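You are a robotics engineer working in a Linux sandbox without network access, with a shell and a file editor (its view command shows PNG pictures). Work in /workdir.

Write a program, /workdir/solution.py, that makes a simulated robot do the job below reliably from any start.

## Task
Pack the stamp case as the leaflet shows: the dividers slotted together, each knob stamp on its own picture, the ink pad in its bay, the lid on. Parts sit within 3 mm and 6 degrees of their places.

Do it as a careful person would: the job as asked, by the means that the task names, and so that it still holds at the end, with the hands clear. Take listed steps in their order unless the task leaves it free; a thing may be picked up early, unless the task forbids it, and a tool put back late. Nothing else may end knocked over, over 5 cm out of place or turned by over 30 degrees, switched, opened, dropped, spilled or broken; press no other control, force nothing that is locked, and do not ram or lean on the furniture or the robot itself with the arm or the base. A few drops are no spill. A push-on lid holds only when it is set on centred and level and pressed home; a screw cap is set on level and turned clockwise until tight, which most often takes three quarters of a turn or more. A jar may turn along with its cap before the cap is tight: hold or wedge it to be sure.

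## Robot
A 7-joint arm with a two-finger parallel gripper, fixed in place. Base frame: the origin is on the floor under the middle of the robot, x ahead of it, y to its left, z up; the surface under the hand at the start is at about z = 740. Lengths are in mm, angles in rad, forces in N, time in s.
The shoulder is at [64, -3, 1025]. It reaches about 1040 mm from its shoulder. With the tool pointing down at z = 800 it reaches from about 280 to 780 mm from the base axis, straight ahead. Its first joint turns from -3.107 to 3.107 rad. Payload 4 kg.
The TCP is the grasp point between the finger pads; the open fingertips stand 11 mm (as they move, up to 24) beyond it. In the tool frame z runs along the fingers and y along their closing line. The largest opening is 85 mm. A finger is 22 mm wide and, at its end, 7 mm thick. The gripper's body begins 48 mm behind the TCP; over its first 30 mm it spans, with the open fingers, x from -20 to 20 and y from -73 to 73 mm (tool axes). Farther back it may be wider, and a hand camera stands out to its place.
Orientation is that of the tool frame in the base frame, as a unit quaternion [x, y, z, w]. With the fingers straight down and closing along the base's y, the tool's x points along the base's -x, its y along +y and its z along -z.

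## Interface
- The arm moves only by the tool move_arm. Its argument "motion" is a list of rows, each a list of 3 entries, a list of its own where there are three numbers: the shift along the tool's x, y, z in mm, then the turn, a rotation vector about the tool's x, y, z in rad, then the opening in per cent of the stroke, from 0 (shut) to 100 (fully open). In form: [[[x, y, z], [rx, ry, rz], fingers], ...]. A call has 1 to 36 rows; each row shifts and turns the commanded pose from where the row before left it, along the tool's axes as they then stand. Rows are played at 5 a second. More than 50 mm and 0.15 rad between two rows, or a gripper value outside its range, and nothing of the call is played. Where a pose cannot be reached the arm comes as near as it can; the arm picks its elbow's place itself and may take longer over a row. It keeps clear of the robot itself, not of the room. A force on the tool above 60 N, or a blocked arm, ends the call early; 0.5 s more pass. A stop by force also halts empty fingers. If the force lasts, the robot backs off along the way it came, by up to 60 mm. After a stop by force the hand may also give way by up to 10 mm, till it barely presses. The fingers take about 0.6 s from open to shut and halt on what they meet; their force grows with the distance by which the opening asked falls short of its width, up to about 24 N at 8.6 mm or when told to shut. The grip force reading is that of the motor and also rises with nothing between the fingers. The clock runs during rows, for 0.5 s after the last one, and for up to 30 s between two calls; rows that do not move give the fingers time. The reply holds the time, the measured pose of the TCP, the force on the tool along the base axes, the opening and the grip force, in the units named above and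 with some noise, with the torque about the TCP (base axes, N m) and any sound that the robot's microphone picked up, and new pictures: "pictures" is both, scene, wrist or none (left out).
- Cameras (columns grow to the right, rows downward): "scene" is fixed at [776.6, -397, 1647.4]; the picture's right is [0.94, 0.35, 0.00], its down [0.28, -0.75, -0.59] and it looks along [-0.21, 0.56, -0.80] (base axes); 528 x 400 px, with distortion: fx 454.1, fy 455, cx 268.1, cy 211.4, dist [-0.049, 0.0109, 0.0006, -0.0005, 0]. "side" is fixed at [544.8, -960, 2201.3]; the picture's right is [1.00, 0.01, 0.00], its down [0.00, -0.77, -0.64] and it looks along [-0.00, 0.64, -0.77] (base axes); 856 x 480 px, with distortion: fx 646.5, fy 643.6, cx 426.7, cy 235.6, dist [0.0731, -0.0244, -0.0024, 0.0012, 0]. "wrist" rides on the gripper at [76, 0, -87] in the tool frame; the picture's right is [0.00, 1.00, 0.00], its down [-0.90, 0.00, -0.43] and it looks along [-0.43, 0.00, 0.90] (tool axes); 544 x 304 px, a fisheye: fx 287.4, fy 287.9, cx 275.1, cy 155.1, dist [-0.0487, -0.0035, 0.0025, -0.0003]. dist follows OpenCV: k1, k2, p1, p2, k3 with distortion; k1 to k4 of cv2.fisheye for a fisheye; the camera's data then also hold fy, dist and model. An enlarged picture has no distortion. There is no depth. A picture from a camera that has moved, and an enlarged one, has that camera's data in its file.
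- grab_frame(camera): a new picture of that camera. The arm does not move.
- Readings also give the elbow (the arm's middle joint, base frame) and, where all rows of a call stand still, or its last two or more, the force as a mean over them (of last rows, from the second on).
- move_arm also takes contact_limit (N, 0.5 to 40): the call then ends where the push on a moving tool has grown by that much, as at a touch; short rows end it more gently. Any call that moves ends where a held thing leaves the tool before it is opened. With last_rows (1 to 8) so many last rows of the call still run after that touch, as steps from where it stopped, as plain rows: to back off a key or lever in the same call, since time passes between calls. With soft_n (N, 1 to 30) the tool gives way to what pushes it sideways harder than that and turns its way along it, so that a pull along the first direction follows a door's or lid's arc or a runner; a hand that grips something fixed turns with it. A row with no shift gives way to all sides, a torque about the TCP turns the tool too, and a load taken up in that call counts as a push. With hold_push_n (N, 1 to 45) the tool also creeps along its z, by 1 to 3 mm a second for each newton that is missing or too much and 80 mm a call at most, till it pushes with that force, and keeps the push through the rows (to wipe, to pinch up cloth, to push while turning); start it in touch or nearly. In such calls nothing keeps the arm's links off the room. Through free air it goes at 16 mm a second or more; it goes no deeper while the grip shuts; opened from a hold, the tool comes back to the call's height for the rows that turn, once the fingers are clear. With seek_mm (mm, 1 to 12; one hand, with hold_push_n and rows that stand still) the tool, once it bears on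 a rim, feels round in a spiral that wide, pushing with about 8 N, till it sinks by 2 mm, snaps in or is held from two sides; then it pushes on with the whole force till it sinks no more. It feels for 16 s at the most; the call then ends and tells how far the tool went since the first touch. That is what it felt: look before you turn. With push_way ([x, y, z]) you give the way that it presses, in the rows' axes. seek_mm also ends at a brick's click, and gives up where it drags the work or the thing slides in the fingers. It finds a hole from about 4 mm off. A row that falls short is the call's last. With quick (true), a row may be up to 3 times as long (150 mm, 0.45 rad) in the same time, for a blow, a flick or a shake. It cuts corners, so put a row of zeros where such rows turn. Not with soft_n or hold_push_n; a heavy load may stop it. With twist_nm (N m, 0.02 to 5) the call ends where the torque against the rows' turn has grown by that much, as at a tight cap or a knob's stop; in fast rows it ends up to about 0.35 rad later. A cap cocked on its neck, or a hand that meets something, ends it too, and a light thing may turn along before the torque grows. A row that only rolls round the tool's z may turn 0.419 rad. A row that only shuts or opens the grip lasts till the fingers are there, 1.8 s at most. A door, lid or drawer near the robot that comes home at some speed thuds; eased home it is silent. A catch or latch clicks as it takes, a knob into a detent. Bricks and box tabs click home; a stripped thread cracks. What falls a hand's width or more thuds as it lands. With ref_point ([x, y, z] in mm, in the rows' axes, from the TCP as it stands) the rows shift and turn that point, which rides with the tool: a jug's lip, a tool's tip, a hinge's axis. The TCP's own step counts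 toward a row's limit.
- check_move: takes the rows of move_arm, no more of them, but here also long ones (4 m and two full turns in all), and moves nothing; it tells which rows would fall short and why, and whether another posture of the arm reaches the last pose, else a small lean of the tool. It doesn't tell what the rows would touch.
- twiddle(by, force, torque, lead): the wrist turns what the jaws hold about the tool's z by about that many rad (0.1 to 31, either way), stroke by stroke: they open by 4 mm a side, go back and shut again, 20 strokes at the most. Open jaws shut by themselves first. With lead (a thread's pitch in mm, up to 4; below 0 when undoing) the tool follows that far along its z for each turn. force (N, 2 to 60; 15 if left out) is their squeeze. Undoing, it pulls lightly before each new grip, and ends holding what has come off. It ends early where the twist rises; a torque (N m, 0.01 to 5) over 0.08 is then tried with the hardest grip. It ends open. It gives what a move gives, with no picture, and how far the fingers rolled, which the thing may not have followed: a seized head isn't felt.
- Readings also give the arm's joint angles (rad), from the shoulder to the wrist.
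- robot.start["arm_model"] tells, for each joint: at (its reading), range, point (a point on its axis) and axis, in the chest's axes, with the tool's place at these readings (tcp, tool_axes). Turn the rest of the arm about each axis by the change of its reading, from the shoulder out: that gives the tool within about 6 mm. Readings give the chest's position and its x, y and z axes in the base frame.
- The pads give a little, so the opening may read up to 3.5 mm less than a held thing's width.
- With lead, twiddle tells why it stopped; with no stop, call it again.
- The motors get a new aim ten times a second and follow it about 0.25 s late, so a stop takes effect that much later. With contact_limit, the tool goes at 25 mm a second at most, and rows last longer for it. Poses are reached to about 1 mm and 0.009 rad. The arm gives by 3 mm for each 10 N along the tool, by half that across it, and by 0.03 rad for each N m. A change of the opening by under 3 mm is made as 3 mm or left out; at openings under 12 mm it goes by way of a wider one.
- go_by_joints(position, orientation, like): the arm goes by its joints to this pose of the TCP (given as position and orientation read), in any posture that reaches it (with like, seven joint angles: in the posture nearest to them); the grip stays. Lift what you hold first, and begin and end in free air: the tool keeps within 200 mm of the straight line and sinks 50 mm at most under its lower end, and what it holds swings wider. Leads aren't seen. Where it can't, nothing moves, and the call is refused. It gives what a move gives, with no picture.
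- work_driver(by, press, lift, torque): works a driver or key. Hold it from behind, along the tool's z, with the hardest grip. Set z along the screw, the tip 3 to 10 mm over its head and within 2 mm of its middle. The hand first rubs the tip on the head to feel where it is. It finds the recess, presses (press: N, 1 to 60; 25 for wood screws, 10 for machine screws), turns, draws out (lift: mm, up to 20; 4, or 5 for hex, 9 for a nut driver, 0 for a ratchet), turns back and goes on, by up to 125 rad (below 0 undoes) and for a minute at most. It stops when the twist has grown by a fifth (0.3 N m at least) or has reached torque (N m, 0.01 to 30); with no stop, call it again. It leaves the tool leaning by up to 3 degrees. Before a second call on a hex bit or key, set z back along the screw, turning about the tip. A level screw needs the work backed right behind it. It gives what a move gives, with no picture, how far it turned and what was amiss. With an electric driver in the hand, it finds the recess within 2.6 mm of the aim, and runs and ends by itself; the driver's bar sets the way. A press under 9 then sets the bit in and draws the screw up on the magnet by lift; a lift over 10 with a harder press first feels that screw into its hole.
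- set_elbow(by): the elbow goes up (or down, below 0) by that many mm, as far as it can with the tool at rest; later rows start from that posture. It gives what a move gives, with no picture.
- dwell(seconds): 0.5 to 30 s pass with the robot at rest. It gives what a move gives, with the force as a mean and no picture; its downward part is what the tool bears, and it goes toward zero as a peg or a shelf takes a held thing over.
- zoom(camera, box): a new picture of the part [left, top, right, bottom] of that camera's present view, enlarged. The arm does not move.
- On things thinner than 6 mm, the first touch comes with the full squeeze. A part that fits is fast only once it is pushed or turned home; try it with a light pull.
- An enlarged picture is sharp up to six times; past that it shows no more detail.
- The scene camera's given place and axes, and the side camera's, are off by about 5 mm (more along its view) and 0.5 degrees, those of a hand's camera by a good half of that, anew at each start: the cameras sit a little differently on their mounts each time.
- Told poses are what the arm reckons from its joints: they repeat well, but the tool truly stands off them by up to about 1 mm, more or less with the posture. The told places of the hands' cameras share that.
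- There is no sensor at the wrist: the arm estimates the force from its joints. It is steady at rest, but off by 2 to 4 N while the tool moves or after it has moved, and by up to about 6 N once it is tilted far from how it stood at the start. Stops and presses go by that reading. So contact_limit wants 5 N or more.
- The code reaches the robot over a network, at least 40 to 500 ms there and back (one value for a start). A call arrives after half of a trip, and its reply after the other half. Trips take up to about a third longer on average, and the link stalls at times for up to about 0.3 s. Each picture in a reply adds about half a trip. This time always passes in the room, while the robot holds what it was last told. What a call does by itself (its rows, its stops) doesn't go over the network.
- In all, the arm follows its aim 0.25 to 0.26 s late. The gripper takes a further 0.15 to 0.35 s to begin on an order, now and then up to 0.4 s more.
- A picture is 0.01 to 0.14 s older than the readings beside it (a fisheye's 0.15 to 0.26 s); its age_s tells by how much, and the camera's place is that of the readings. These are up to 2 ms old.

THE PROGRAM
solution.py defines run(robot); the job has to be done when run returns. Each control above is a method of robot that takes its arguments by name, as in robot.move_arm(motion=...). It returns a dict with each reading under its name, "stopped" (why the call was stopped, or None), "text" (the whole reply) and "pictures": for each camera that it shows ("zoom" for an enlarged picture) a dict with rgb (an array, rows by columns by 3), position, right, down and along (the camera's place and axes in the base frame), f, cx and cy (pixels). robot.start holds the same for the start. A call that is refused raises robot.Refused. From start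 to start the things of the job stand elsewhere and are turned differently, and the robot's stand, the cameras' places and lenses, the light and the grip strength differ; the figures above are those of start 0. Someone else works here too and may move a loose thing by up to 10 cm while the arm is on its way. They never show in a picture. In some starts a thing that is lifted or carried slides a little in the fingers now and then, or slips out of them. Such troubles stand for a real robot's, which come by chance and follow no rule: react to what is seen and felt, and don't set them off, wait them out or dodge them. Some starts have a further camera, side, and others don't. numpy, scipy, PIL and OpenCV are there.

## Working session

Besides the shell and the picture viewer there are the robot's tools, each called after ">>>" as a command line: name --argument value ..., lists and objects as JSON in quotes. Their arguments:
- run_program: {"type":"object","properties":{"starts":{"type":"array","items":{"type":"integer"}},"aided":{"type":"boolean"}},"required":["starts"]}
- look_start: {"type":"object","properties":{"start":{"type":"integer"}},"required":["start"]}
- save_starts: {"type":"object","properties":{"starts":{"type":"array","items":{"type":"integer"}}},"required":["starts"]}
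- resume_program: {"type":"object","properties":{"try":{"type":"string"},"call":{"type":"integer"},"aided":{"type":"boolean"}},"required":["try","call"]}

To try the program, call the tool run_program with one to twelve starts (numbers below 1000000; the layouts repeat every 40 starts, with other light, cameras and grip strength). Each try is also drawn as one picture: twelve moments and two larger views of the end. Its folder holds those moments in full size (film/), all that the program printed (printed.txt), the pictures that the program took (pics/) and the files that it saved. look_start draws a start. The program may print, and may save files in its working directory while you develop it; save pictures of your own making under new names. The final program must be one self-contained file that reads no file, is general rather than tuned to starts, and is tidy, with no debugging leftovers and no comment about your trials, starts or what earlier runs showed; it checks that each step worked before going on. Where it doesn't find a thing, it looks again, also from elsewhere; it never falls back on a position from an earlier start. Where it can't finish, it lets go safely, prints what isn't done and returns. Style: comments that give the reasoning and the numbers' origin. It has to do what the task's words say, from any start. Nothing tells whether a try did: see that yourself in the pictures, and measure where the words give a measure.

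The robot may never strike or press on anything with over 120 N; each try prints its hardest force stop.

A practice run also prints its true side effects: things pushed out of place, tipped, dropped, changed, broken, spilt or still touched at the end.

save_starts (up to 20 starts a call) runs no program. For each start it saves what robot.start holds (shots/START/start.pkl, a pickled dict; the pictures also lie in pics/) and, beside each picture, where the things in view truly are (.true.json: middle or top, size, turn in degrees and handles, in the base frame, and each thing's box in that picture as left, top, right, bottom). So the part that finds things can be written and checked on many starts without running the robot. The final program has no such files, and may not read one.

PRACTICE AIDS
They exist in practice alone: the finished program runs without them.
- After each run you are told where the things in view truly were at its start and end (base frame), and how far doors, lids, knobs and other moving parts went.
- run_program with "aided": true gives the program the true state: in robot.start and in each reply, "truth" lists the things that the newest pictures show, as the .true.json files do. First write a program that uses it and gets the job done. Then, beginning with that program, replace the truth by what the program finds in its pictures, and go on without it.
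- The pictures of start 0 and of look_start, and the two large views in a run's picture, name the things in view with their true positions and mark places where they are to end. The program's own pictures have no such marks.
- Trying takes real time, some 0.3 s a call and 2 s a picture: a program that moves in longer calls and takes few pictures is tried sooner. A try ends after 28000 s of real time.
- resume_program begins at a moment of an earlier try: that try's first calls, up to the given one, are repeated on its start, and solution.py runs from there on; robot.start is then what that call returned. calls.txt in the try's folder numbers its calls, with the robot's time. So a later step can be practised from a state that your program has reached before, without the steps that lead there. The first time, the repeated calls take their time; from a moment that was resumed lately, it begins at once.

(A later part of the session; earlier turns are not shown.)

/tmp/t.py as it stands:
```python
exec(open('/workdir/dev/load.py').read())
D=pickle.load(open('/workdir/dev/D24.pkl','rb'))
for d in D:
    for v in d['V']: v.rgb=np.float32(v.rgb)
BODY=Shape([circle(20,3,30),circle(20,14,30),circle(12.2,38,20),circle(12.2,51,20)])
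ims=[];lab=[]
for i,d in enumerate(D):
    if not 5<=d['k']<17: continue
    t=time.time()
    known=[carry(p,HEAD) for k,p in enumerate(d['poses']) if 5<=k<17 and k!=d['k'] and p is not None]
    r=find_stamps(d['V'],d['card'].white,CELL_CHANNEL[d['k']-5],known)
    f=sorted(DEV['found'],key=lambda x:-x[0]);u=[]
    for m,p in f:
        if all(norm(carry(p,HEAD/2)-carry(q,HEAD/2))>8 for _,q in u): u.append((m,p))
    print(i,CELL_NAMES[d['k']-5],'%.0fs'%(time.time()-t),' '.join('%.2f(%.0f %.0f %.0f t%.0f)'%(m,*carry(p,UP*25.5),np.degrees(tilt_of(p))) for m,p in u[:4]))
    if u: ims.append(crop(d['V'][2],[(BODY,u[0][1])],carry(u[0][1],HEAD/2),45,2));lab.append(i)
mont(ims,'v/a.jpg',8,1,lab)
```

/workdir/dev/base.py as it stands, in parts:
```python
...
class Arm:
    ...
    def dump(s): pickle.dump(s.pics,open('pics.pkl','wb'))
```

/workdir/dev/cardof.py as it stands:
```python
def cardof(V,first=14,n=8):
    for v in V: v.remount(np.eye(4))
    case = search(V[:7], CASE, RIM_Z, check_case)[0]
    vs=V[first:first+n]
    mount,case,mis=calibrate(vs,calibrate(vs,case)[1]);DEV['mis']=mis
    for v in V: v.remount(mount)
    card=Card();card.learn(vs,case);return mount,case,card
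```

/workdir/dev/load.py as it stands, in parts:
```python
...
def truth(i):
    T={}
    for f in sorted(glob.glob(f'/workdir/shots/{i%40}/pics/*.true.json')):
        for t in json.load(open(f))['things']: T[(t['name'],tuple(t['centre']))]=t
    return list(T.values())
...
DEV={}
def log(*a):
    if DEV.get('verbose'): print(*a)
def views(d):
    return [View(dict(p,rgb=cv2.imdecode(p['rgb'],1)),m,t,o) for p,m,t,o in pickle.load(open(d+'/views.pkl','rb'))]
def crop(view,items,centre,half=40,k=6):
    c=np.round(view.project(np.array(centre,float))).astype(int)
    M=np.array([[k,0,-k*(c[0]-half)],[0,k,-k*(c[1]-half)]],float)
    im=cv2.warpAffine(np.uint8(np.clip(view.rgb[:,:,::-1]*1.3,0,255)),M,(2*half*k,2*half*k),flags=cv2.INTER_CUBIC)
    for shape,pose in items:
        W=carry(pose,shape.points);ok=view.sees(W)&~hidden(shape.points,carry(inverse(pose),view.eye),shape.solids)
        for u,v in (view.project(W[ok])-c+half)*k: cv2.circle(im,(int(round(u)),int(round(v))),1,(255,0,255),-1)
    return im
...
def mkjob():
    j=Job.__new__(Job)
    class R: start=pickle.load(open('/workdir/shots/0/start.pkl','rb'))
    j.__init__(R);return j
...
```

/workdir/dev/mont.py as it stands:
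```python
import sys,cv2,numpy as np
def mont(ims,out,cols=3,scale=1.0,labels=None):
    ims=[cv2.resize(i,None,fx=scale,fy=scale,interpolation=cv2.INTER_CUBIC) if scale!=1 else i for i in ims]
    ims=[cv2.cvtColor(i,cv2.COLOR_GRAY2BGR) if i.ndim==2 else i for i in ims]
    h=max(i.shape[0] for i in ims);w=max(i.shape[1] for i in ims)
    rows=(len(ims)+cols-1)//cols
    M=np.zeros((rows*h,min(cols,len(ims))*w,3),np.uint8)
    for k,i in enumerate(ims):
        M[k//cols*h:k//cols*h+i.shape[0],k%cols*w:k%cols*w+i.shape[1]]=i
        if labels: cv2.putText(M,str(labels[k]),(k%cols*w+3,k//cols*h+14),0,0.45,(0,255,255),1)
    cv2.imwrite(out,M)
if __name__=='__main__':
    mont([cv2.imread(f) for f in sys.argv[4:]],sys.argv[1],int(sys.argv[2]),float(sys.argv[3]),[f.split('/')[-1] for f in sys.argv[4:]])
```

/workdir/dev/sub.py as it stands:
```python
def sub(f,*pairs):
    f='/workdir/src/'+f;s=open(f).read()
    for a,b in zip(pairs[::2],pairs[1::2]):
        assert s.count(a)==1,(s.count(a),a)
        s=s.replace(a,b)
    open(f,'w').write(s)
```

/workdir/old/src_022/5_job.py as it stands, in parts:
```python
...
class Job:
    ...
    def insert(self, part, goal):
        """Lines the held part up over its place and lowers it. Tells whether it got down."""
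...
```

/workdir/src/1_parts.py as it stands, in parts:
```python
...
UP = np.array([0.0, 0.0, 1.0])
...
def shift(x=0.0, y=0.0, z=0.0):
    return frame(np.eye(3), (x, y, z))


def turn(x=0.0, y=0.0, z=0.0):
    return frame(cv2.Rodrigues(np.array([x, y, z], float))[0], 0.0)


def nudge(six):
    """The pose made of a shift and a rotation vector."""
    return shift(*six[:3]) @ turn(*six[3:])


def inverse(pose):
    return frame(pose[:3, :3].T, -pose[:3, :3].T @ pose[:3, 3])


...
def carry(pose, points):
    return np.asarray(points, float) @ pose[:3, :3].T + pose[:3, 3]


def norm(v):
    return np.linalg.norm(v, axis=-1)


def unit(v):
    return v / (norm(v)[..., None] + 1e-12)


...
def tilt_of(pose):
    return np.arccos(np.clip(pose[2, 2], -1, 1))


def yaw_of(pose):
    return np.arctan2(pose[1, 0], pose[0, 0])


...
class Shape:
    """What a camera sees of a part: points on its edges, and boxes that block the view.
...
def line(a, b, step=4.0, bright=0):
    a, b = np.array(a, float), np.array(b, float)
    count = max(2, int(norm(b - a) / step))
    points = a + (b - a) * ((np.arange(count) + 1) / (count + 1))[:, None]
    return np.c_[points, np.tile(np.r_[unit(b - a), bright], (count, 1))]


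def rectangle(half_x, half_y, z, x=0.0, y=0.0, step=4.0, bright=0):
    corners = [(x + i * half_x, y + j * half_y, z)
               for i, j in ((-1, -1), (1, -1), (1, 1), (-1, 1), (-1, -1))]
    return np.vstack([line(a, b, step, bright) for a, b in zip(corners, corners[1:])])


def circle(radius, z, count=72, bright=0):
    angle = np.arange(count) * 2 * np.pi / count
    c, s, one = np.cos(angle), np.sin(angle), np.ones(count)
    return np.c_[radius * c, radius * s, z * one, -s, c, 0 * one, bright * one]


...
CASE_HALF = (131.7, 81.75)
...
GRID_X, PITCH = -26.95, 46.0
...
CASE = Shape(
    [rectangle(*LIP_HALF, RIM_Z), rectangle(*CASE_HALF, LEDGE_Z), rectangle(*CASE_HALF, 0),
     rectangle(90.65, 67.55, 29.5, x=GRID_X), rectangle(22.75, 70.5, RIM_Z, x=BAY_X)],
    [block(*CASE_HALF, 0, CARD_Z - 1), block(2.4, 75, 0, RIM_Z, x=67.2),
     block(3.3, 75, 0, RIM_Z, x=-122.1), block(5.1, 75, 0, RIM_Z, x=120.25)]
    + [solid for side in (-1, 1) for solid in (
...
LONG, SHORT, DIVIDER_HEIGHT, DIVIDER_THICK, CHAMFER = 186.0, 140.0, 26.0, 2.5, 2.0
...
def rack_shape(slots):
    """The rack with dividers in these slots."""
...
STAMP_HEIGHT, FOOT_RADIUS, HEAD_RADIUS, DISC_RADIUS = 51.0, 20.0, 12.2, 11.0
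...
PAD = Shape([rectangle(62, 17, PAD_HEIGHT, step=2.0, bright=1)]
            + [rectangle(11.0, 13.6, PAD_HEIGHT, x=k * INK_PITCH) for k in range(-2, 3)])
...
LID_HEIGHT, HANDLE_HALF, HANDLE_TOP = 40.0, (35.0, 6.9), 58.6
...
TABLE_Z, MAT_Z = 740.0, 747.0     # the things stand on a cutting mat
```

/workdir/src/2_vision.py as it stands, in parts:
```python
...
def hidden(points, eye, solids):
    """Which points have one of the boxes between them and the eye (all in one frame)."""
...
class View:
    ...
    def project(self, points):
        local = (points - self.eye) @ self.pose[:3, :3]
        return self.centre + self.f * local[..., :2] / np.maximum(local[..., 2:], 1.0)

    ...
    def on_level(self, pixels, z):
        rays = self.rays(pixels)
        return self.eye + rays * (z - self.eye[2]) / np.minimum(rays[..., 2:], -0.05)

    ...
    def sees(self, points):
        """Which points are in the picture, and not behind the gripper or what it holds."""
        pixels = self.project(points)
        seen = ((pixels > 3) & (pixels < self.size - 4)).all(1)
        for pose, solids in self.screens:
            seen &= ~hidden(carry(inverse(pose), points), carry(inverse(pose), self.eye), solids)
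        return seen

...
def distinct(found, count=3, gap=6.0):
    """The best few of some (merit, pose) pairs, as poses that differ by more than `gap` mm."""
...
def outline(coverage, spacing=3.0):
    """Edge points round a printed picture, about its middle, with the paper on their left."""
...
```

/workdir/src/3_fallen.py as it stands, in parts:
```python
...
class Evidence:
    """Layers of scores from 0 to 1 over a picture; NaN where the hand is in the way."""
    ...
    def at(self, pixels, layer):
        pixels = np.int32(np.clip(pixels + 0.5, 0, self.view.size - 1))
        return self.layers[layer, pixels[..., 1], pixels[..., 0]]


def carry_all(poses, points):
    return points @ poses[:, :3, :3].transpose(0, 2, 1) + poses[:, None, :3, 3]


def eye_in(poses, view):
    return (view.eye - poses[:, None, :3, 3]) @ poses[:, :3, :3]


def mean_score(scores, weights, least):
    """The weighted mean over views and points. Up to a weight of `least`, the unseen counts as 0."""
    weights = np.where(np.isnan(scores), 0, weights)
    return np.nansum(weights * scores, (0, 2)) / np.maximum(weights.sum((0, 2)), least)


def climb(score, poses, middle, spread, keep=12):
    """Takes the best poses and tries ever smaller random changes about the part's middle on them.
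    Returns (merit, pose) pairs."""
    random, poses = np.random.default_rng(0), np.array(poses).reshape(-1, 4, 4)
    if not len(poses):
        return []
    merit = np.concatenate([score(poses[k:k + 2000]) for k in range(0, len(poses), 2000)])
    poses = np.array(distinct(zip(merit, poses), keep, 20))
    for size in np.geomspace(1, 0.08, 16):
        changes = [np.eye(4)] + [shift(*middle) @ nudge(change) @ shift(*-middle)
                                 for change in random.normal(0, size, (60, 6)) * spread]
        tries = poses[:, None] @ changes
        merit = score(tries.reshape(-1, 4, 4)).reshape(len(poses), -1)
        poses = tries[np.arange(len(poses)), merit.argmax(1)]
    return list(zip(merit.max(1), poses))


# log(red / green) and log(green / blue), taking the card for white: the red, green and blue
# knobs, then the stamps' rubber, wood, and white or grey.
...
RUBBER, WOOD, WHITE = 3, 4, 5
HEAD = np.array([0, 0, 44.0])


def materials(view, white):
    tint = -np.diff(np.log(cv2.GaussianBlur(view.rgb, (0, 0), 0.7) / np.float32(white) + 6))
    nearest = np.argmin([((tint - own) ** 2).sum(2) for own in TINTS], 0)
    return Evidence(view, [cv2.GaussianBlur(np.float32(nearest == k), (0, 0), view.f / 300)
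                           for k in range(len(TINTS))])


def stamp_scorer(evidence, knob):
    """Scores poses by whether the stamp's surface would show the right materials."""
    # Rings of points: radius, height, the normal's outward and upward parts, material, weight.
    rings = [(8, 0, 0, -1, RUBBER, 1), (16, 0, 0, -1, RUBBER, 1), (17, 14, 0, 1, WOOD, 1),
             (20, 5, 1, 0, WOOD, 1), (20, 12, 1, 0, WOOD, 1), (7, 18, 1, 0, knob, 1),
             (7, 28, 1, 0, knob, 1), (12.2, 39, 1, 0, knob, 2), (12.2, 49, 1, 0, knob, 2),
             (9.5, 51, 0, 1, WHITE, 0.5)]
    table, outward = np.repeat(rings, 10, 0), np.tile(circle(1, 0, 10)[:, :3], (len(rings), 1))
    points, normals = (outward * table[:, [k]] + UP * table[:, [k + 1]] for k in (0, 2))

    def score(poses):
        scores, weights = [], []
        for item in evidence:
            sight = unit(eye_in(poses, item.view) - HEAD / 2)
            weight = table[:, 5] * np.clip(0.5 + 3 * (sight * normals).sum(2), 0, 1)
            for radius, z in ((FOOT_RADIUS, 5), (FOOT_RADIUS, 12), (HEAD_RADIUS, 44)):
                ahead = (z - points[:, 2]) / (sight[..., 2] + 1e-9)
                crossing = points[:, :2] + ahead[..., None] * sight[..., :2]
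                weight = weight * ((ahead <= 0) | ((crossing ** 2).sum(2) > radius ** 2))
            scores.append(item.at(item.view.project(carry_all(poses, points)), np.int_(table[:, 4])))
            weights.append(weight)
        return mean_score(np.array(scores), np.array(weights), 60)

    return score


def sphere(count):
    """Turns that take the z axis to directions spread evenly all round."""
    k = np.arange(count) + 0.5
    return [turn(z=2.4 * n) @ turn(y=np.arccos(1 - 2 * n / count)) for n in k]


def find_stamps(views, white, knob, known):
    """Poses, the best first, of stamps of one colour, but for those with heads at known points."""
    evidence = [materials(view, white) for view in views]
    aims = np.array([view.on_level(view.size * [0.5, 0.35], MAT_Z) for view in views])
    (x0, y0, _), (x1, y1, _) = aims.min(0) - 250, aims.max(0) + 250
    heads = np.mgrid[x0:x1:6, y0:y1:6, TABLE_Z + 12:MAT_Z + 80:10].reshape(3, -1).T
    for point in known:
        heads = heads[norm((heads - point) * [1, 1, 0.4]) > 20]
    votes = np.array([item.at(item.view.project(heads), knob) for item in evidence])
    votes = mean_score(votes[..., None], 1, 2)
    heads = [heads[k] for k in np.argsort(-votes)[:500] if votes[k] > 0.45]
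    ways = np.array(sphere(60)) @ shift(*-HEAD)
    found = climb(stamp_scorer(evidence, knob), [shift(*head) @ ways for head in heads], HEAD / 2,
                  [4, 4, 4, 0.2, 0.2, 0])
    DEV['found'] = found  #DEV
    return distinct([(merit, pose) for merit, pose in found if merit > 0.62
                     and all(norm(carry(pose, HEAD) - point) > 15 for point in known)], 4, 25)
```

View /workdir/v/a.jpg

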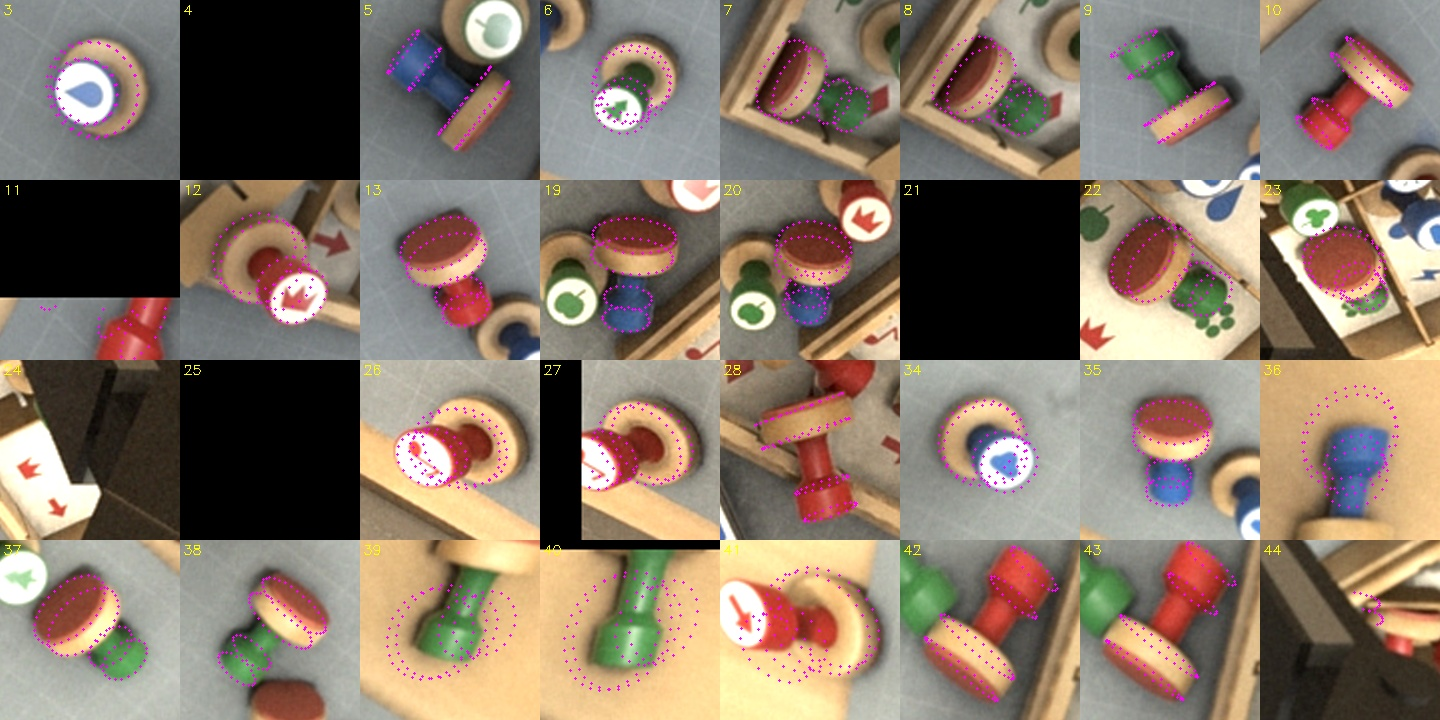

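```bash
cd /workdir && python3 - <<'E'
import sys
sys.path.insert(0,'dev')
from sub import sub
s=open('src/3_fallen.py').read()
a=s.index('def stamp_scorer');b=s.index('def sphere')
s=s[:a]+'''def stamp_scorer(evidence, knob):
    """Scores poses by how much of the pictures the stamp's surface would explain, in sq cm."""
    # Rings of ten points: radius, height, the normal's outward and upward parts, area, material.
    table = np.repeat([
        (7, 0, 0, -1, 3.8, RUBBER), (15, 0, 0, -1, 6.4, RUBBER), (20, 5, 1, 0, 7.5, WOOD),
        (20, 11.5, 1, 0, 7.5, WOOD), (17.5, 14, 0, 1, 6.4, WOOD), (11, 14, 0, 1, 4.6, WOOD),
        (7, 18, 1, 0, 4.4, knob), (7, 28, 1, 0, 4.4, knob), (9.6, 35.5, 0.7, -0.7, 4.2, knob),
        (12.2, 40.5, 1, 0, 5, knob), (12.2, 48.5, 1, 0, 5, knob), (9, 51, 0, 1, 2.3, WHITE)], 10, 0)
    outward, material = np.tile(circle(1, 0, 10)[:, :3], (len(table) // 10, 1)), np.int_(table[:, 5])
    points, normals = (outward * table[:, [k]] + UP * table[:, [k + 1]] for k in (0, 2))
    gain = np.array([1, 1, 1, 0.5, 0.15, 1])[material]      # wood is everywhere, so it says little

    def score(poses):
        totals = []
        for item in evidence:
            sight = unit(eye_in(poses, item.view) - HEAD / 2)
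            area = 0.1 * table[:, 4] * np.maximum((sight * normals).sum(2), 0)
            for radius, z in ((FOOT_RADIUS, 5), (FOOT_RADIUS, 12), (7, 24), (HEAD_RADIUS, 44)):
                ahead = (z - points[:, 2]) / (sight[..., 2] + 1e-9)     # is it behind this disc?
                crossing = points[:, :2] + ahead[..., None] * sight[..., :2]
                area = area * ((ahead <= 0) | ((crossing ** 2).sum(2) > radius ** 2))
            match = item.at(item.view.project(carry_all(poses, points)), material)
            total = np.nansum(area * (match * gain - 0.6 * (1 - match)), 1)
            totals.append(np.where(np.isnan(match).mean(1) < 0.3, total, np.nan))
        sunk = np.maximum(TABLE_Z - 2 - carry_all(poses, points)[..., 2].min(1), 0)
        return mean_score(np.array(totals)[..., None], 1, min(len(evidence), 3)) - 0.2 * sunk

    return score


'''+s[b:]
s=s.replace('merit > 0.62','merit > 1')
s=s.replace('view.f / 300','view.f / 400')
open('src/3_fallen.py','w').write(s)
E
sed -i 's/for m,p in u\[:4\]/for m,p in u[:3]/; s/ims.append(crop(d\[.V.\]\[2\]/ims.append(crop(min(d["V"],key=lambda v:norm(v.project(u[0][1][:3,3])-[272,190]))/' /tmp/t.py; python3 /tmp/t.py
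```

```text
3 cloud 3s 3.23(373 378 774 t2) 0.77(518 485 812 t22) 0.68(620 404 766 t57)
4 raindrop 3s 3.48(372 378 773 t1) 3.11(266 492 772 t0) 0.98(527 474 789 t6)
5 lightning 5s 7.34(431 497 761 t99) 3.52(373 379 773 t1) 2.32(263 492 767 t1)
6 clover 3s 3.88(507 465 801 t3) 3.07(296 447 770 t2) 1.41(451 254 764 t109)
7 apple 4s 6.14(481 392 768 t102) 2.33(486 380 764 t68) 2.11(493 375 772 t87)
8 spruce 4s 6.51(347 439 764 t105) 5.90(481 392 768 t105) 2.17(489 372 769 t87)
9 blossom 5s 6.21(482 393 770 t106) 3.85(345 440 759 t98) 2.67(489 390 780 t76)
10 note 3s 6.26(333 667 760 t100) 1.55(163 565 776 t11) 1.29(166 570 786 t18)
11 diamond 4s 3.71(332 669 758 t101) 1.47(152 560 790 t118) 1.22(162 575 784 t82)
12 crown 3s 3.33(536 327 802 t9) 0.71(392 604 810 t80) 0.00(369 596 808 t77)
13 arrow 3s 6.52(220 517 762 t100) 3.17(336 669 757 t106) 3.10(332 667 766 t97)
19 raindrop 3s 7.08(318 500 762 t99) 3.32(323 474 760 t87) 2.07(319 473 764 t101)
20 lightning 3s 5.37(317 501 762 t105) 2.02(322 475 761 t86) 1.41(322 483 766 t59)
21 clover 3s 2.84(392 483 780 t3) 1.70(387 490 777 t18) 1.43(261 731 781 t8)
22 apple 4s 6.93(461 420 768 t102) 2.76(393 483 778 t4) 0.76(219 758 764 t119)
23 spruce 4s 4.26(460 419 768 t106) 3.35(393 480 778 t2) 1.15(491 384 764 t122)
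24 blossom 3s 3.75(259 594 770 t1) 2.45(461 416 765 t98) 2.18(460 429 784 t95)
25 note 2s 1.29(333 554 781 t1) 0.61(368 538 763 t125) 0.52(320 550 813 t117)
26 diamond 3s 5.34(426 414 767 t103) 2.75(103 494 769 t2) 2.12(437 417 772 t114)
27 crown 3s 4.68(426 416 768 t105) 4.67(411 374 789 t84) 1.00(344 245 776 t122)
28 arrow 4s 5.09(486 384 772 t100) 4.58(411 373 787 t78) 2.99(429 417 769 t103)
34 cloud 5s 2.94(376 279 775 t2) 0.87(636 295 811 t63) 0.84(623 299 823 t61)
35 raindrop 3s 7.24(338 309 763 t98) 3.52(376 279 775 t3) 0.90(597 341 766 t54)
36 lightning 4s 6.46(572 552 755 t102) 4.27(338 310 763 t99) 3.91(582 576 758 t95)
37 clover 3s 7.46(508 492 763 t103) 0.70(516 187 839 t133) 0.44(523 190 825 t109)
38 apple 4s 7.39(335 373 764 t102) 7.03(507 494 764 t103) 2.14(332 348 765 t126)
39 spruce 5s 7.28(517 446 762 t102) 6.27(622 521 758 t104) 4.57(335 374 763 t102)
40 blossom 5s 6.46(494 446 766 t104) 6.03(384 533 767 t108) 4.23(332 372 759 t103)
41 note 4s 6.21(518 407 764 t104) 3.07(249 543 770 t15) 2.99(540 406 760 t87)
42 diamond 3s 5.66(517 407 765 t102) 2.65(531 285 805 t2) 1.57(540 405 762 t85)
43 crown 3s 5.58(517 408 764 t101) 4.02(502 286 785 t70)
44 arrow 5s 6.12(302 467 761 t99) 5.07(519 406 765 t103) 2.78(544 406 760 t101)
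```

View /workdir/v/a.jpg

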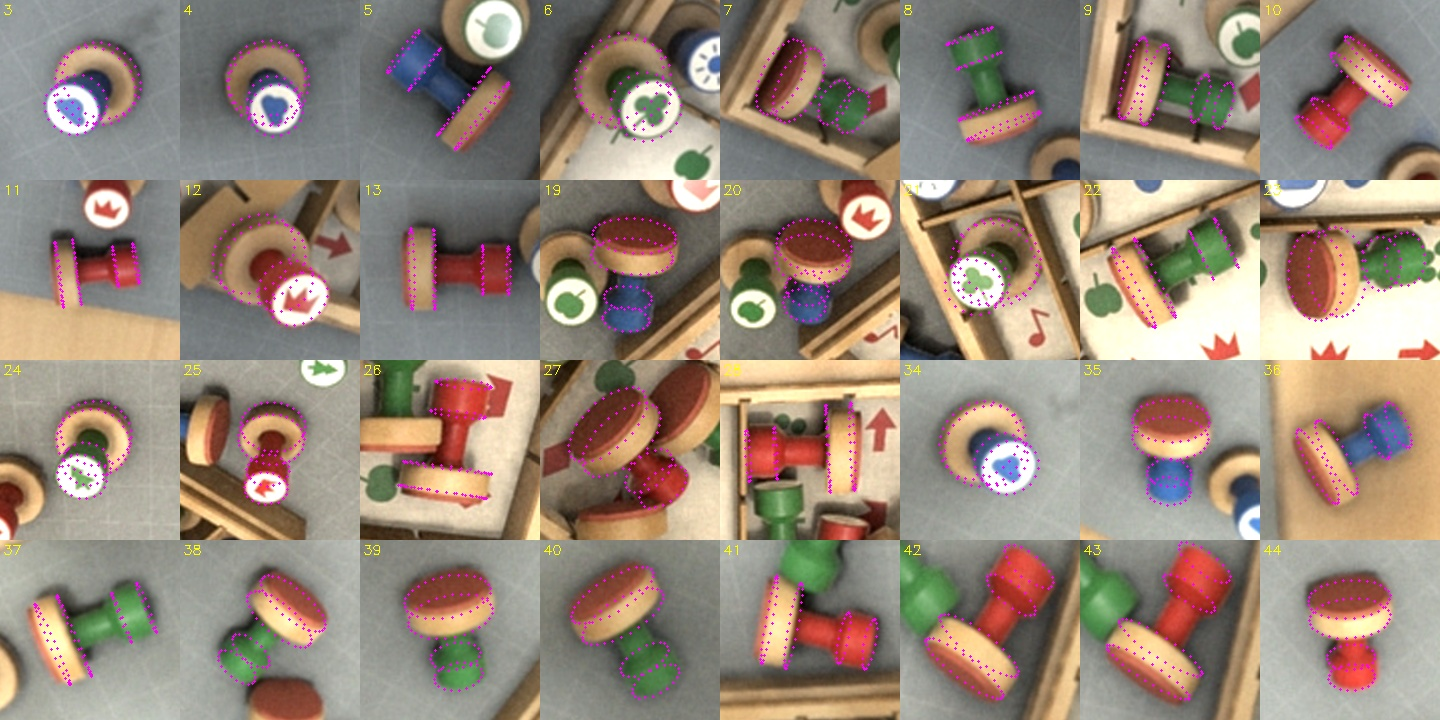

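```bash
cd /workdir && python3 - <<'E'
s=open('src/3_fallen.py').read()
a=s.index('def climb');b=s.index('# log(red / green)')
s=s[:a]+'''def climb(score, poses, middle, spread, keep=3):
    """Takes the best few poses and tries ever smaller random changes about the part's middle on
    them. Returns the best merit and its pose."""
    random, poses = np.random.default_rng(0), np.reshape(poses, (-1, 4, 4))
    poses = np.array(distinct(zip(score(poses), poses), keep, 15))
    for size in np.geomspace(1, 0.08, 16):
        changes = [np.eye(4)] + [shift(*middle) @ nudge(change) @ shift(*-middle)
                                 for change in random.normal(0, size, (50, 6)) * spread]
        tries = poses[:, None] @ changes
        merit = score(tries.reshape(-1, 4, 4)).reshape(len(poses), -1)
        poses = tries[np.arange(len(poses)), merit.argmax(1)]
    return merit.max(), poses[merit.max(1).argmax()]


'''+s[b:]
a=s.index('def find_stamps')
s=s[:a]+'''def find_stamps(evidence, knob):
    """Rough poses, the best first, of the stamps of one colour. Their turn is left open."""
    aims = np.array([item.view.on_level(item.view.size * [0.5, 0.35], MAT_Z) for item in evidence])
    (x0, y0, _), (x1, y1, _) = aims.min(0) - 280, aims.max(0) + 280
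    heads = np.mgrid[x0:x1:6, y0:y1:6, TABLE_Z + 12:MAT_Z + 80:10].reshape(3, -1).T
    votes = np.array([item.at(item.view.project(heads), knob) for item in evidence])
    votes = mean_score(votes[..., None], 1, 3)
    heads = heads[np.argsort(-votes)[:np.sum(votes > 0.4)]]
    ways, found = np.array(sphere(60)) @ shift(*-HEAD), []
    while len(heads) and len(found) < 16:
        close = norm((heads - heads[0]) * [1, 1, 0.4]) < 24
        seeing = [item for item in evidence if item.view.sees(heads[:1])[0]]
        found.append(climb(stamp_scorer(seeing, knob),
                           [shift(*head) @ ways for head in heads[close][:60:2]], HEAD / 2, STAMP_SPREAD))
        heads = heads[~close]
    stamps = []
    DEV['found'] = found  #DEV
    for merit, pose in sorted(found, key=lambda item: -item[0]):
        if merit > 1.8 and all(norm(carry(pose - other, HEAD)) > 20 for other in stamps):
            stamps.append(pose)
    return stamps


'''
s=s.replace('''HEAD = np.array([0, 0, 44.0])
''','''HEAD = np.array([0, 0, 44.0])
STAMP_SPREAD = np.array([4, 4, 4, 0.2, 0.2, 0])
''').replace("1, min(len(evidence), 3)) - 0.2","1, 2) - 0.2")
open('src/3_fallen.py','w').write(s)
E
cat > /tmp/t2.py <<'E'
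exec(open('/workdir/dev/load.py').read());exec(open('/workdir/dev/cardof.py').read())
for d in sys.argv[1:]:
    s=int(d.split('start')[1]);V=views(d)[:22];mount,case,card=cardof(V)
    T=[(t['name'].split()[0],np.array(t['centre'])) for t in truth(s) if 'knob' in t['name']]
    t0=time.time();ev=[materials(v,card.white) for v in V[:14]];out=[];extra=[]
    for knob in range(3):
        r=find_stamps(ev,knob);M={id(p):m for m,p in DEV['found']}
        for p in r:
            c=carry(p,UP*25.5);n,q=min(T,key=lambda t:norm(t[1]-c))
            if norm(q-c)<15: out.append((M[id(p)],norm(q-c)))
            else: extra.append('%d:%.1f(%.0f %.0f %.0f t%.0f)'%(knob,M[id(p)],*c,np.degrees(tilt_of(p))))
    out=np.array(out);print(s,'%.0fs'%(time.time()-t0),len(out),'of',len(T),'merit min %.1f max %.1f err %.1f'%(out[:,0].min(),out[:,0].max(),out[:,1].max()),*extra,flush=True)
E
export OMP_NUM_THREADS=1 OPENBLAS_NUM_THREADS=1; ls -d runs/025_* runs/024_* runs/021_* | xargs -P2 -n5 python3 /tmp/t2.py
```

```text
8 17s 7 of 10 merit min 1.8 max 3.8 err 2.0 0:2.3(342 554 772 t2) 0:2.3(19 533 773 t17) 1:1.9(350 311 770 t116)
1 17s 5 of 10 merit min 2.3 max 3.4 err 3.4 1:3.8(391 175 763 t111)
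2 14s 5 of 10 merit min 2.0 max 3.5 err 2.5 0:2.1(174 402 772 t4) 1:2.3(424 209 762 t99)
9 15s 8 of 10 merit min 2.1 max 3.2 err 3.1 0:3.8(249 544 769 t15) 1:1.8(499 137 764 t88)
3 13s 9 of 10 merit min 2.0 max 4.0 err 1.8 0:3.1(225 349 775 t3) 0:2.6(561 403 772 t1) 1:2.5(486 161 758 t93)
11 13s 6 of 10 merit min 2.1 max 3.7 err 2.9 1:2.2(500 142 758 t91)
12 12s 7 of 10 merit min 2.1 max 3.0 err 4.0 0:5.5(278 322 769 t18) 1:2.5(540 185 762 t84)
4 15s 9 of 10 merit min 1.9 max 3.3 err 2.7 0:2.3(420 452 772 t1) 0:1.8(206 514 771 t0) 1:2.0(474 248 758 t90)
10 15s 6 of 10 merit min 2.2 max 4.7 err 3.5 0:4.2(156 565 771 t20) 0:2.4(381 620 771 t2) 1:2.7(453 255 758 t95)
13 17s 10 of 10 merit min 2.2 max 4.2 err 2.5 0:2.8(280 555 774 t4) 0:2.8(485 530 775 t2) 1:2.7(537 101 759 t90)
47 16s 7 of 10 merit min 2.4 max 4.1 err 3.8 0:4.0(96 541 770 t12) 1:2.4(441 207 768 t101)
14 16s 7 of 10 merit min 1.9 max 2.8 err 4.7 0:2.4(501 589 775 t3) 1:2.8(596 158 773 t110)
56 15s 5 of 10 merit min 1.9 max 4.1 err 2.4 0:2.9(517 512 772 t1) 1:2.6(546 249 759 t107)
15 15s 8 of 10 merit min 1.8 max 3.7 err 2.2 0:3.6(215 559 769 t15) 0:2.4(559 515 773 t2) 1:2.7(530 212 767 t113)
17 14s 9 of 10 merit min 2.1 max 3.8 err 2.2 0:3.9(149 582 770 t19) 1:2.0(430 233 759 t87)
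59 15s 9 of 10 merit min 1.9 max 3.5 err 2.9 0:2.4(506 386 773 t0) 1:2.4(499 142 759 t113)
18 16s 10 of 10 merit min 1.9 max 5.2 err 1.9 0:2.4(672 12 772 t1) 1:2.8(519 -202 759 t96)
77 16s 7 of 10 merit min 1.9 max 4.0 err 4.9 0:4.0(394 748 775 t4) 0:2.8(315 594 774 t3) 1:3.1(527 260 758 t94)
20 14s 8 of 10 merit min 2.0 max 3.7 err 3.2 0:3.7(330 197 772 t2) 0:2.2(478 383 772 t2) 1:2.2(492 109 778 t130)
```

```bash
cd /workdir && sed -i 's/if merit > 1.8 and all/if merit > 1.5 and all/' src/3_fallen.py && cat >> src/3_fallen.py <<'E'
DIRECTIONS = 12


def direction(way):
    """Sorts directions in a picture into classes of 15 degrees."""
    angle = np.arctan2(way[..., 1], way[..., 0])
    return np.int32(np.round(angle / np.pi * DIRECTIONS)) % DIRECTIONS


def new_edges(view, known):
    """The picture's edges by direction, less those of the known (shape, pose) pairs. A last layer
    tells where it has the warm colour of wood."""
    logs = np.log(cv2.GaussianBlur(view.rgb, (0, 0), 0.7) + 20)
    dx, dy = (cv2.Sobel(logs, -1, *order) / 8 for order in ((1, 0), (0, 1)))
    layers = np.float32([np.clip((norm(dy * c - dx * s) - 2 * norm(dx * c + dy * s)) / 0.05, 0, 1)
                         for c, s in circle(1, 0, 2 * DIRECTIONS)[:DIRECTIONS, :2].tolist()])
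    scale = view.f / (view.eye[2] - MAT_Z)      # pixels to the mm
    for shape, pose in known:
        edges = shape.edges[~hidden(shape.points, carry(inverse(pose), view.eye), shape.solids)]
        a, b = (view.project(carry(pose, edges[:, :3] + k * edges[:, 3:6])) for k in (-2, 2))
        for layer, ends in zip(direction(b - a), np.int32(np.stack([a, b], 1).clip(-99, 999) + 0.5)):
            for k in (-1, 0, 1):
                cv2.polylines(layers[(layer + k) % DIRECTIONS], [ends], False, 0, int(4.5 * scale))
    layers = [np.minimum(2 * cv2.GaussianBlur(layer, (0, 0), 1.5 * scale), 1) for layer in layers]
    return Evidence(view, layers + [logs[..., 0] - logs[..., 2] > 0.3])


def outline_scorer(evidence, edges):
    """Scores poses by the share of a flat outline that lies on edges. Points that have no direction
    stand for its wooden face."""
    face = norm(edges[:, 3:6]) == 0

    def score(poses):
        here, ahead = (carry_all(poses, edges[:, :3] + k * edges[:, 3:6]) for k in (0, 1))
        scores = []
        for item in evidence:
            pixels = item.view.project(here)
            layer = np.where(face, DIRECTIONS, direction(item.view.project(ahead) - pixels))
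            scores.append(item.at(pixels, layer) - face)
        return mean_score(np.array(scores), 1, 0.6 * min(len(evidence), 4) * len(edges)) / np.mean(~face)

    return score


def find_lines(evidence):
    """Straight edges that several pictures agree on, the longest first: (length, pose along it)."""
    z, slope = np.mgrid[TABLE_Z:MAT_Z + 100:3, -0.5:0.5:0.04].reshape(2, -1, 1)
    lines, steps = [], np.linspace(0, 1, 8)[:, None]
    for item in evidence:
        view = item.view
        segments = [cv2.createLineSegmentDetector().detect(np.uint8(view.rgb[..., channel]))[0]
                    for channel in (0, 2)]
        for a, b in (ends.reshape(2, 2) for found in segments if found is not None for ends in found):
            length = norm(view.on_level(a, MAT_Z) - view.on_level(b, MAT_Z))
            if length < 25 or not item.at(a + steps * (b - a), direction(b - a)).mean() > 0.6:
                continue
            p, q = view.on_level(a, z - slope * length / 2), view.on_level(b, z + slope * length / 2)
            scores = []
            for other in evidence:
                pixels = other.view.project(p[:, None] + steps * (q - p)[:, None])
                scores.append(other.at(pixels, direction(pixels[:, -1:] - pixels[:, :1])))
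            merit = mean_score(np.array(scores), 1, 3 * len(steps))
            best = merit.argmax()
            if merit[best] > 0.7:
                x, y, rise = unit(q[best] - p[best]) * np.sign(q[best, 0] - p[best, 0])
                lines.append((merit[best] ** 4 * length, length, shift(*(p[best] + q[best]) / 2)
                              @ turn(z=np.arctan2(y, x)) @ turn(y=-np.arcsin(rise))))
    return [line[1:] for line in sorted(lines, key=lambda line: -line[0])]


def find_outline(evidence, edges, long_edges, rolls):
    """Poses, the best first, of a flat outline. One of its long edges (given by their middles) is
    laid on each straight edge in sight, then rolled about it and slid along it."""
    span, found = np.ptp(edges[:, 0]), []
    for length, pose in [line for line in find_lines(evidence) if line[0] < 1.3 * span][:40]:
        seeing = [item for item in evidence if item.view.sees(pose[None, :3, 3])[0]]
        room = max(span - 0.8 * length, 8) / 2
        tries = [pose @ shift(x) @ turn(x=roll) @ shift(*-np.array(middle))
                 for x in np.arange(-room, room, 6) for roll in rolls for middle in long_edges]
        if len(seeing) > 1:
            found.append(climb(outline_scorer(seeing, edges), tries, edges[:, :3].mean(0),
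                               [4, 2, 2, rolls[1] - rolls[0], 0.03, 0.03], keep=2))
    DEV['found'] = found  #DEV
    return distinct([(merit, pose) for merit, pose in found if merit > 0.4], 4, 15)


E
cat > /tmp/t3.py <<'E'
exec(open('/workdir/dev/load.py').read())
D=pickle.load(open('/workdir/dev/D24.pkl','rb'))
def divider_face(length):
    x=length/2
    slots,z=((-PITCH,0,PITCH),26) if length==LONG else ((-23,23),0)
    return np.vstack([line((-x,0,h),(x,0,h),8) for h in (0,26)]+[line((e,0,0),(e,0,26),4) for e in (-x,x)]+[line((s,0,13),(s,0,z),3) for s in slots]+[line((-x,0,h),(x,0,h),14)*[1,1,1,0,0,0,0] for h in (7,19)])
ims=[];lab=[]
for i in map(int,sys.argv[2:]):
    d=D[i];k=d['k']
    for v in d['V']: v.rgb=np.float32(v.rgb)
    j=mkjob();t=time.time()
    known=[(p.shape,q) for n,(p,q) in enumerate(zip(j.parts,d['poses'])) if n!=k and q is not None]+[(CASE,d['case']),(rack_shape([]),d['rack'])]
    ev=[new_edges(v,known) for v in d['V']];t1=time.time()
    if k<5: E=divider_face(j.parts[k].length);A=[(0,0,0),(0,0,26)];R=np.arange(0,6.28,.2)
    elif k==17: E=PAD.edges[::4];A=[(0,y,23) for y in (-17,17)];R=np.arange(-.9,1,.15)
    else: E=np.vstack([rectangle(*CASE_HALF,40,step=12),rectangle(*HANDLE_HALF,HANDLE_TOP,step=6)]);A=[(0,y,40) for y in (-81.75,81.75)];R=np.arange(-.5,.51,.05)
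    r=find_outline(ev,E,A,R);f=DEV['found'];M={id(p):m for m,p in f};u=distinct(f,4,15)
    print(i,k,'%.0f+%.0fs'%(t1-t,time.time()-t1),len(f),' '.join('%.2f(%.0f %.0f %.0f y%.0f t%.0f)'%(M[id(p)],*carry(p,UP*13),np.degrees(yaw_of(p))%180,np.degrees(tilt_of(p))) for p in u),flush=True)
    c=carry(u[0],E[:,:3].mean(0))
    ims.append(crop(min(d["V"],key=lambda v:norm(v.project(c)-[272,190])),[(Shape([E]),u[0])],c,170,1));lab.append(i)
pickle.dump((ims,lab),open('/tmp/o%s.pkl'%sys.argv[1],'wb'))
E
cat > /tmp/r3.sh <<'E'
export OMP_NUM_THREADS=1 OPENBLAS_NUM_THREADS=1
python3 /tmp/t3.py a 0 1 2 14 15 16 17 18 > /tmp/a.txt 2>&1 & python3 /tmp/t3.py b 29 30 31 32 33 45 46 >/tmp/b.txt 2>&1; wait; cat /tmp/a.txt /tmp/b.txt
cd /workdir; python3 -c "
import pickle,sys;sys.path.insert(0,'dev');from mont import mont
a,b=[pickle.load(open('/tmp/o%s.pkl'%k,'rb')) for k in 'ab'];mont(a[0]+b[0],'v/a.jpg',5,.9,a[1]+b[1])"
E
bash /tmp/r3.sh
```

```text
0 1 1+6s 40 0.86(655 163 775 y80 t13) 0.83(655 163 781 y79 t167) 0.82(482 139 766 y137 t17) 0.79(523 88 788 y136 t20)
1 2 1+5s 40 1.00(700 488 745 y121 t30) 1.00(672 501 778 y114 t139) 0.98(702 444 729 y133 t163) 0.97(694 494 747 y136 t27)
2 3 1+5s 40 0.93(644 217 770 y85 t110) 0.92(540 385 787 y54 t5) 0.84(662 144 762 y90 t163) 0.82(663 191 763 y88 t167)
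14 17 1+4s 40 1.00(546 271 785 y2 t22) 0.70(641 208 756 y85 t30) 0.70(642 229 761 y85 t31) 0.61(649 207 763 y87 t26)
15 18 1+6s 40 0.89(644 330 796 y133 t18) 0.68(777 526 758 y132 t32) 0.61(702 551 766 y155 t48) 0.61(760 522 704 y129 t19)
16 1 1+6s 40 0.89(373 183 767 y129 t147) 0.87(550 232 776 y133 t11) 0.86(549 233 777 y133 t169) 0.74(401 384 770 y134 t7)
17 3 1+4s 40 0.96(324 187 736 y134 t148) 0.93(532 132 766 y117 t9) 0.89(363 177 748 y136 t31) 0.89(566 214 769 y133 t167)
18 4 1+4s 40 0.94(510 269 779 y74 t93) 0.87(598 466 758 y132 t170) 0.78(507 364 766 y43 t25) 0.75(381 406 766 y133 t8)
29 17 1+3s 40 1.00(351 304 758 y94 t6) 0.83(228 288 726 y133 t61) 0.82(320 253 790 y133 t60) 0.80(380 298 734 y94 t75)
30 18 1+7s 40 0.96(595 334 783 y132 t9) 0.68(754 528 783 y141 t33) 0.60(730 443 733 y138 t28) 0.59(734 443 786 y137 t38)
31 1 1+6s 40 0.86(718 -0 770 y125 t3) 0.85(718 0 770 y125 t178) 0.83(516 -11 724 y133 t169) 0.75(813 -131 749 y47 t169)
32 2 1+4s 40 1.00(749 323 742 y135 t14) 0.97(567 505 741 y130 t28) 0.90(548 313 779 y44 t84) 0.75(573 208 758 y128 t152)
33 4 1+4s 40 0.91(708 22 790 y125 t162) 0.91(547 313 781 y44 t99) 0.90(666 404 747 y141 t152) 0.78(719 348 752 y136 t165)
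45 17 1+3s 40 1.00(518 152 759 y119 t2) 0.88(540 160 730 y119 t72) 0.82(530 13 725 y134 t62) 0.82(411 132 731 y141 t59)
46 18 1+6s 40 0.87(675 239 790 y134 t11) 0.67(588 139 819 y136 t24) 0.63(479 168 682 y133 t46) 0.62(759 429 746 y139 t26)
```

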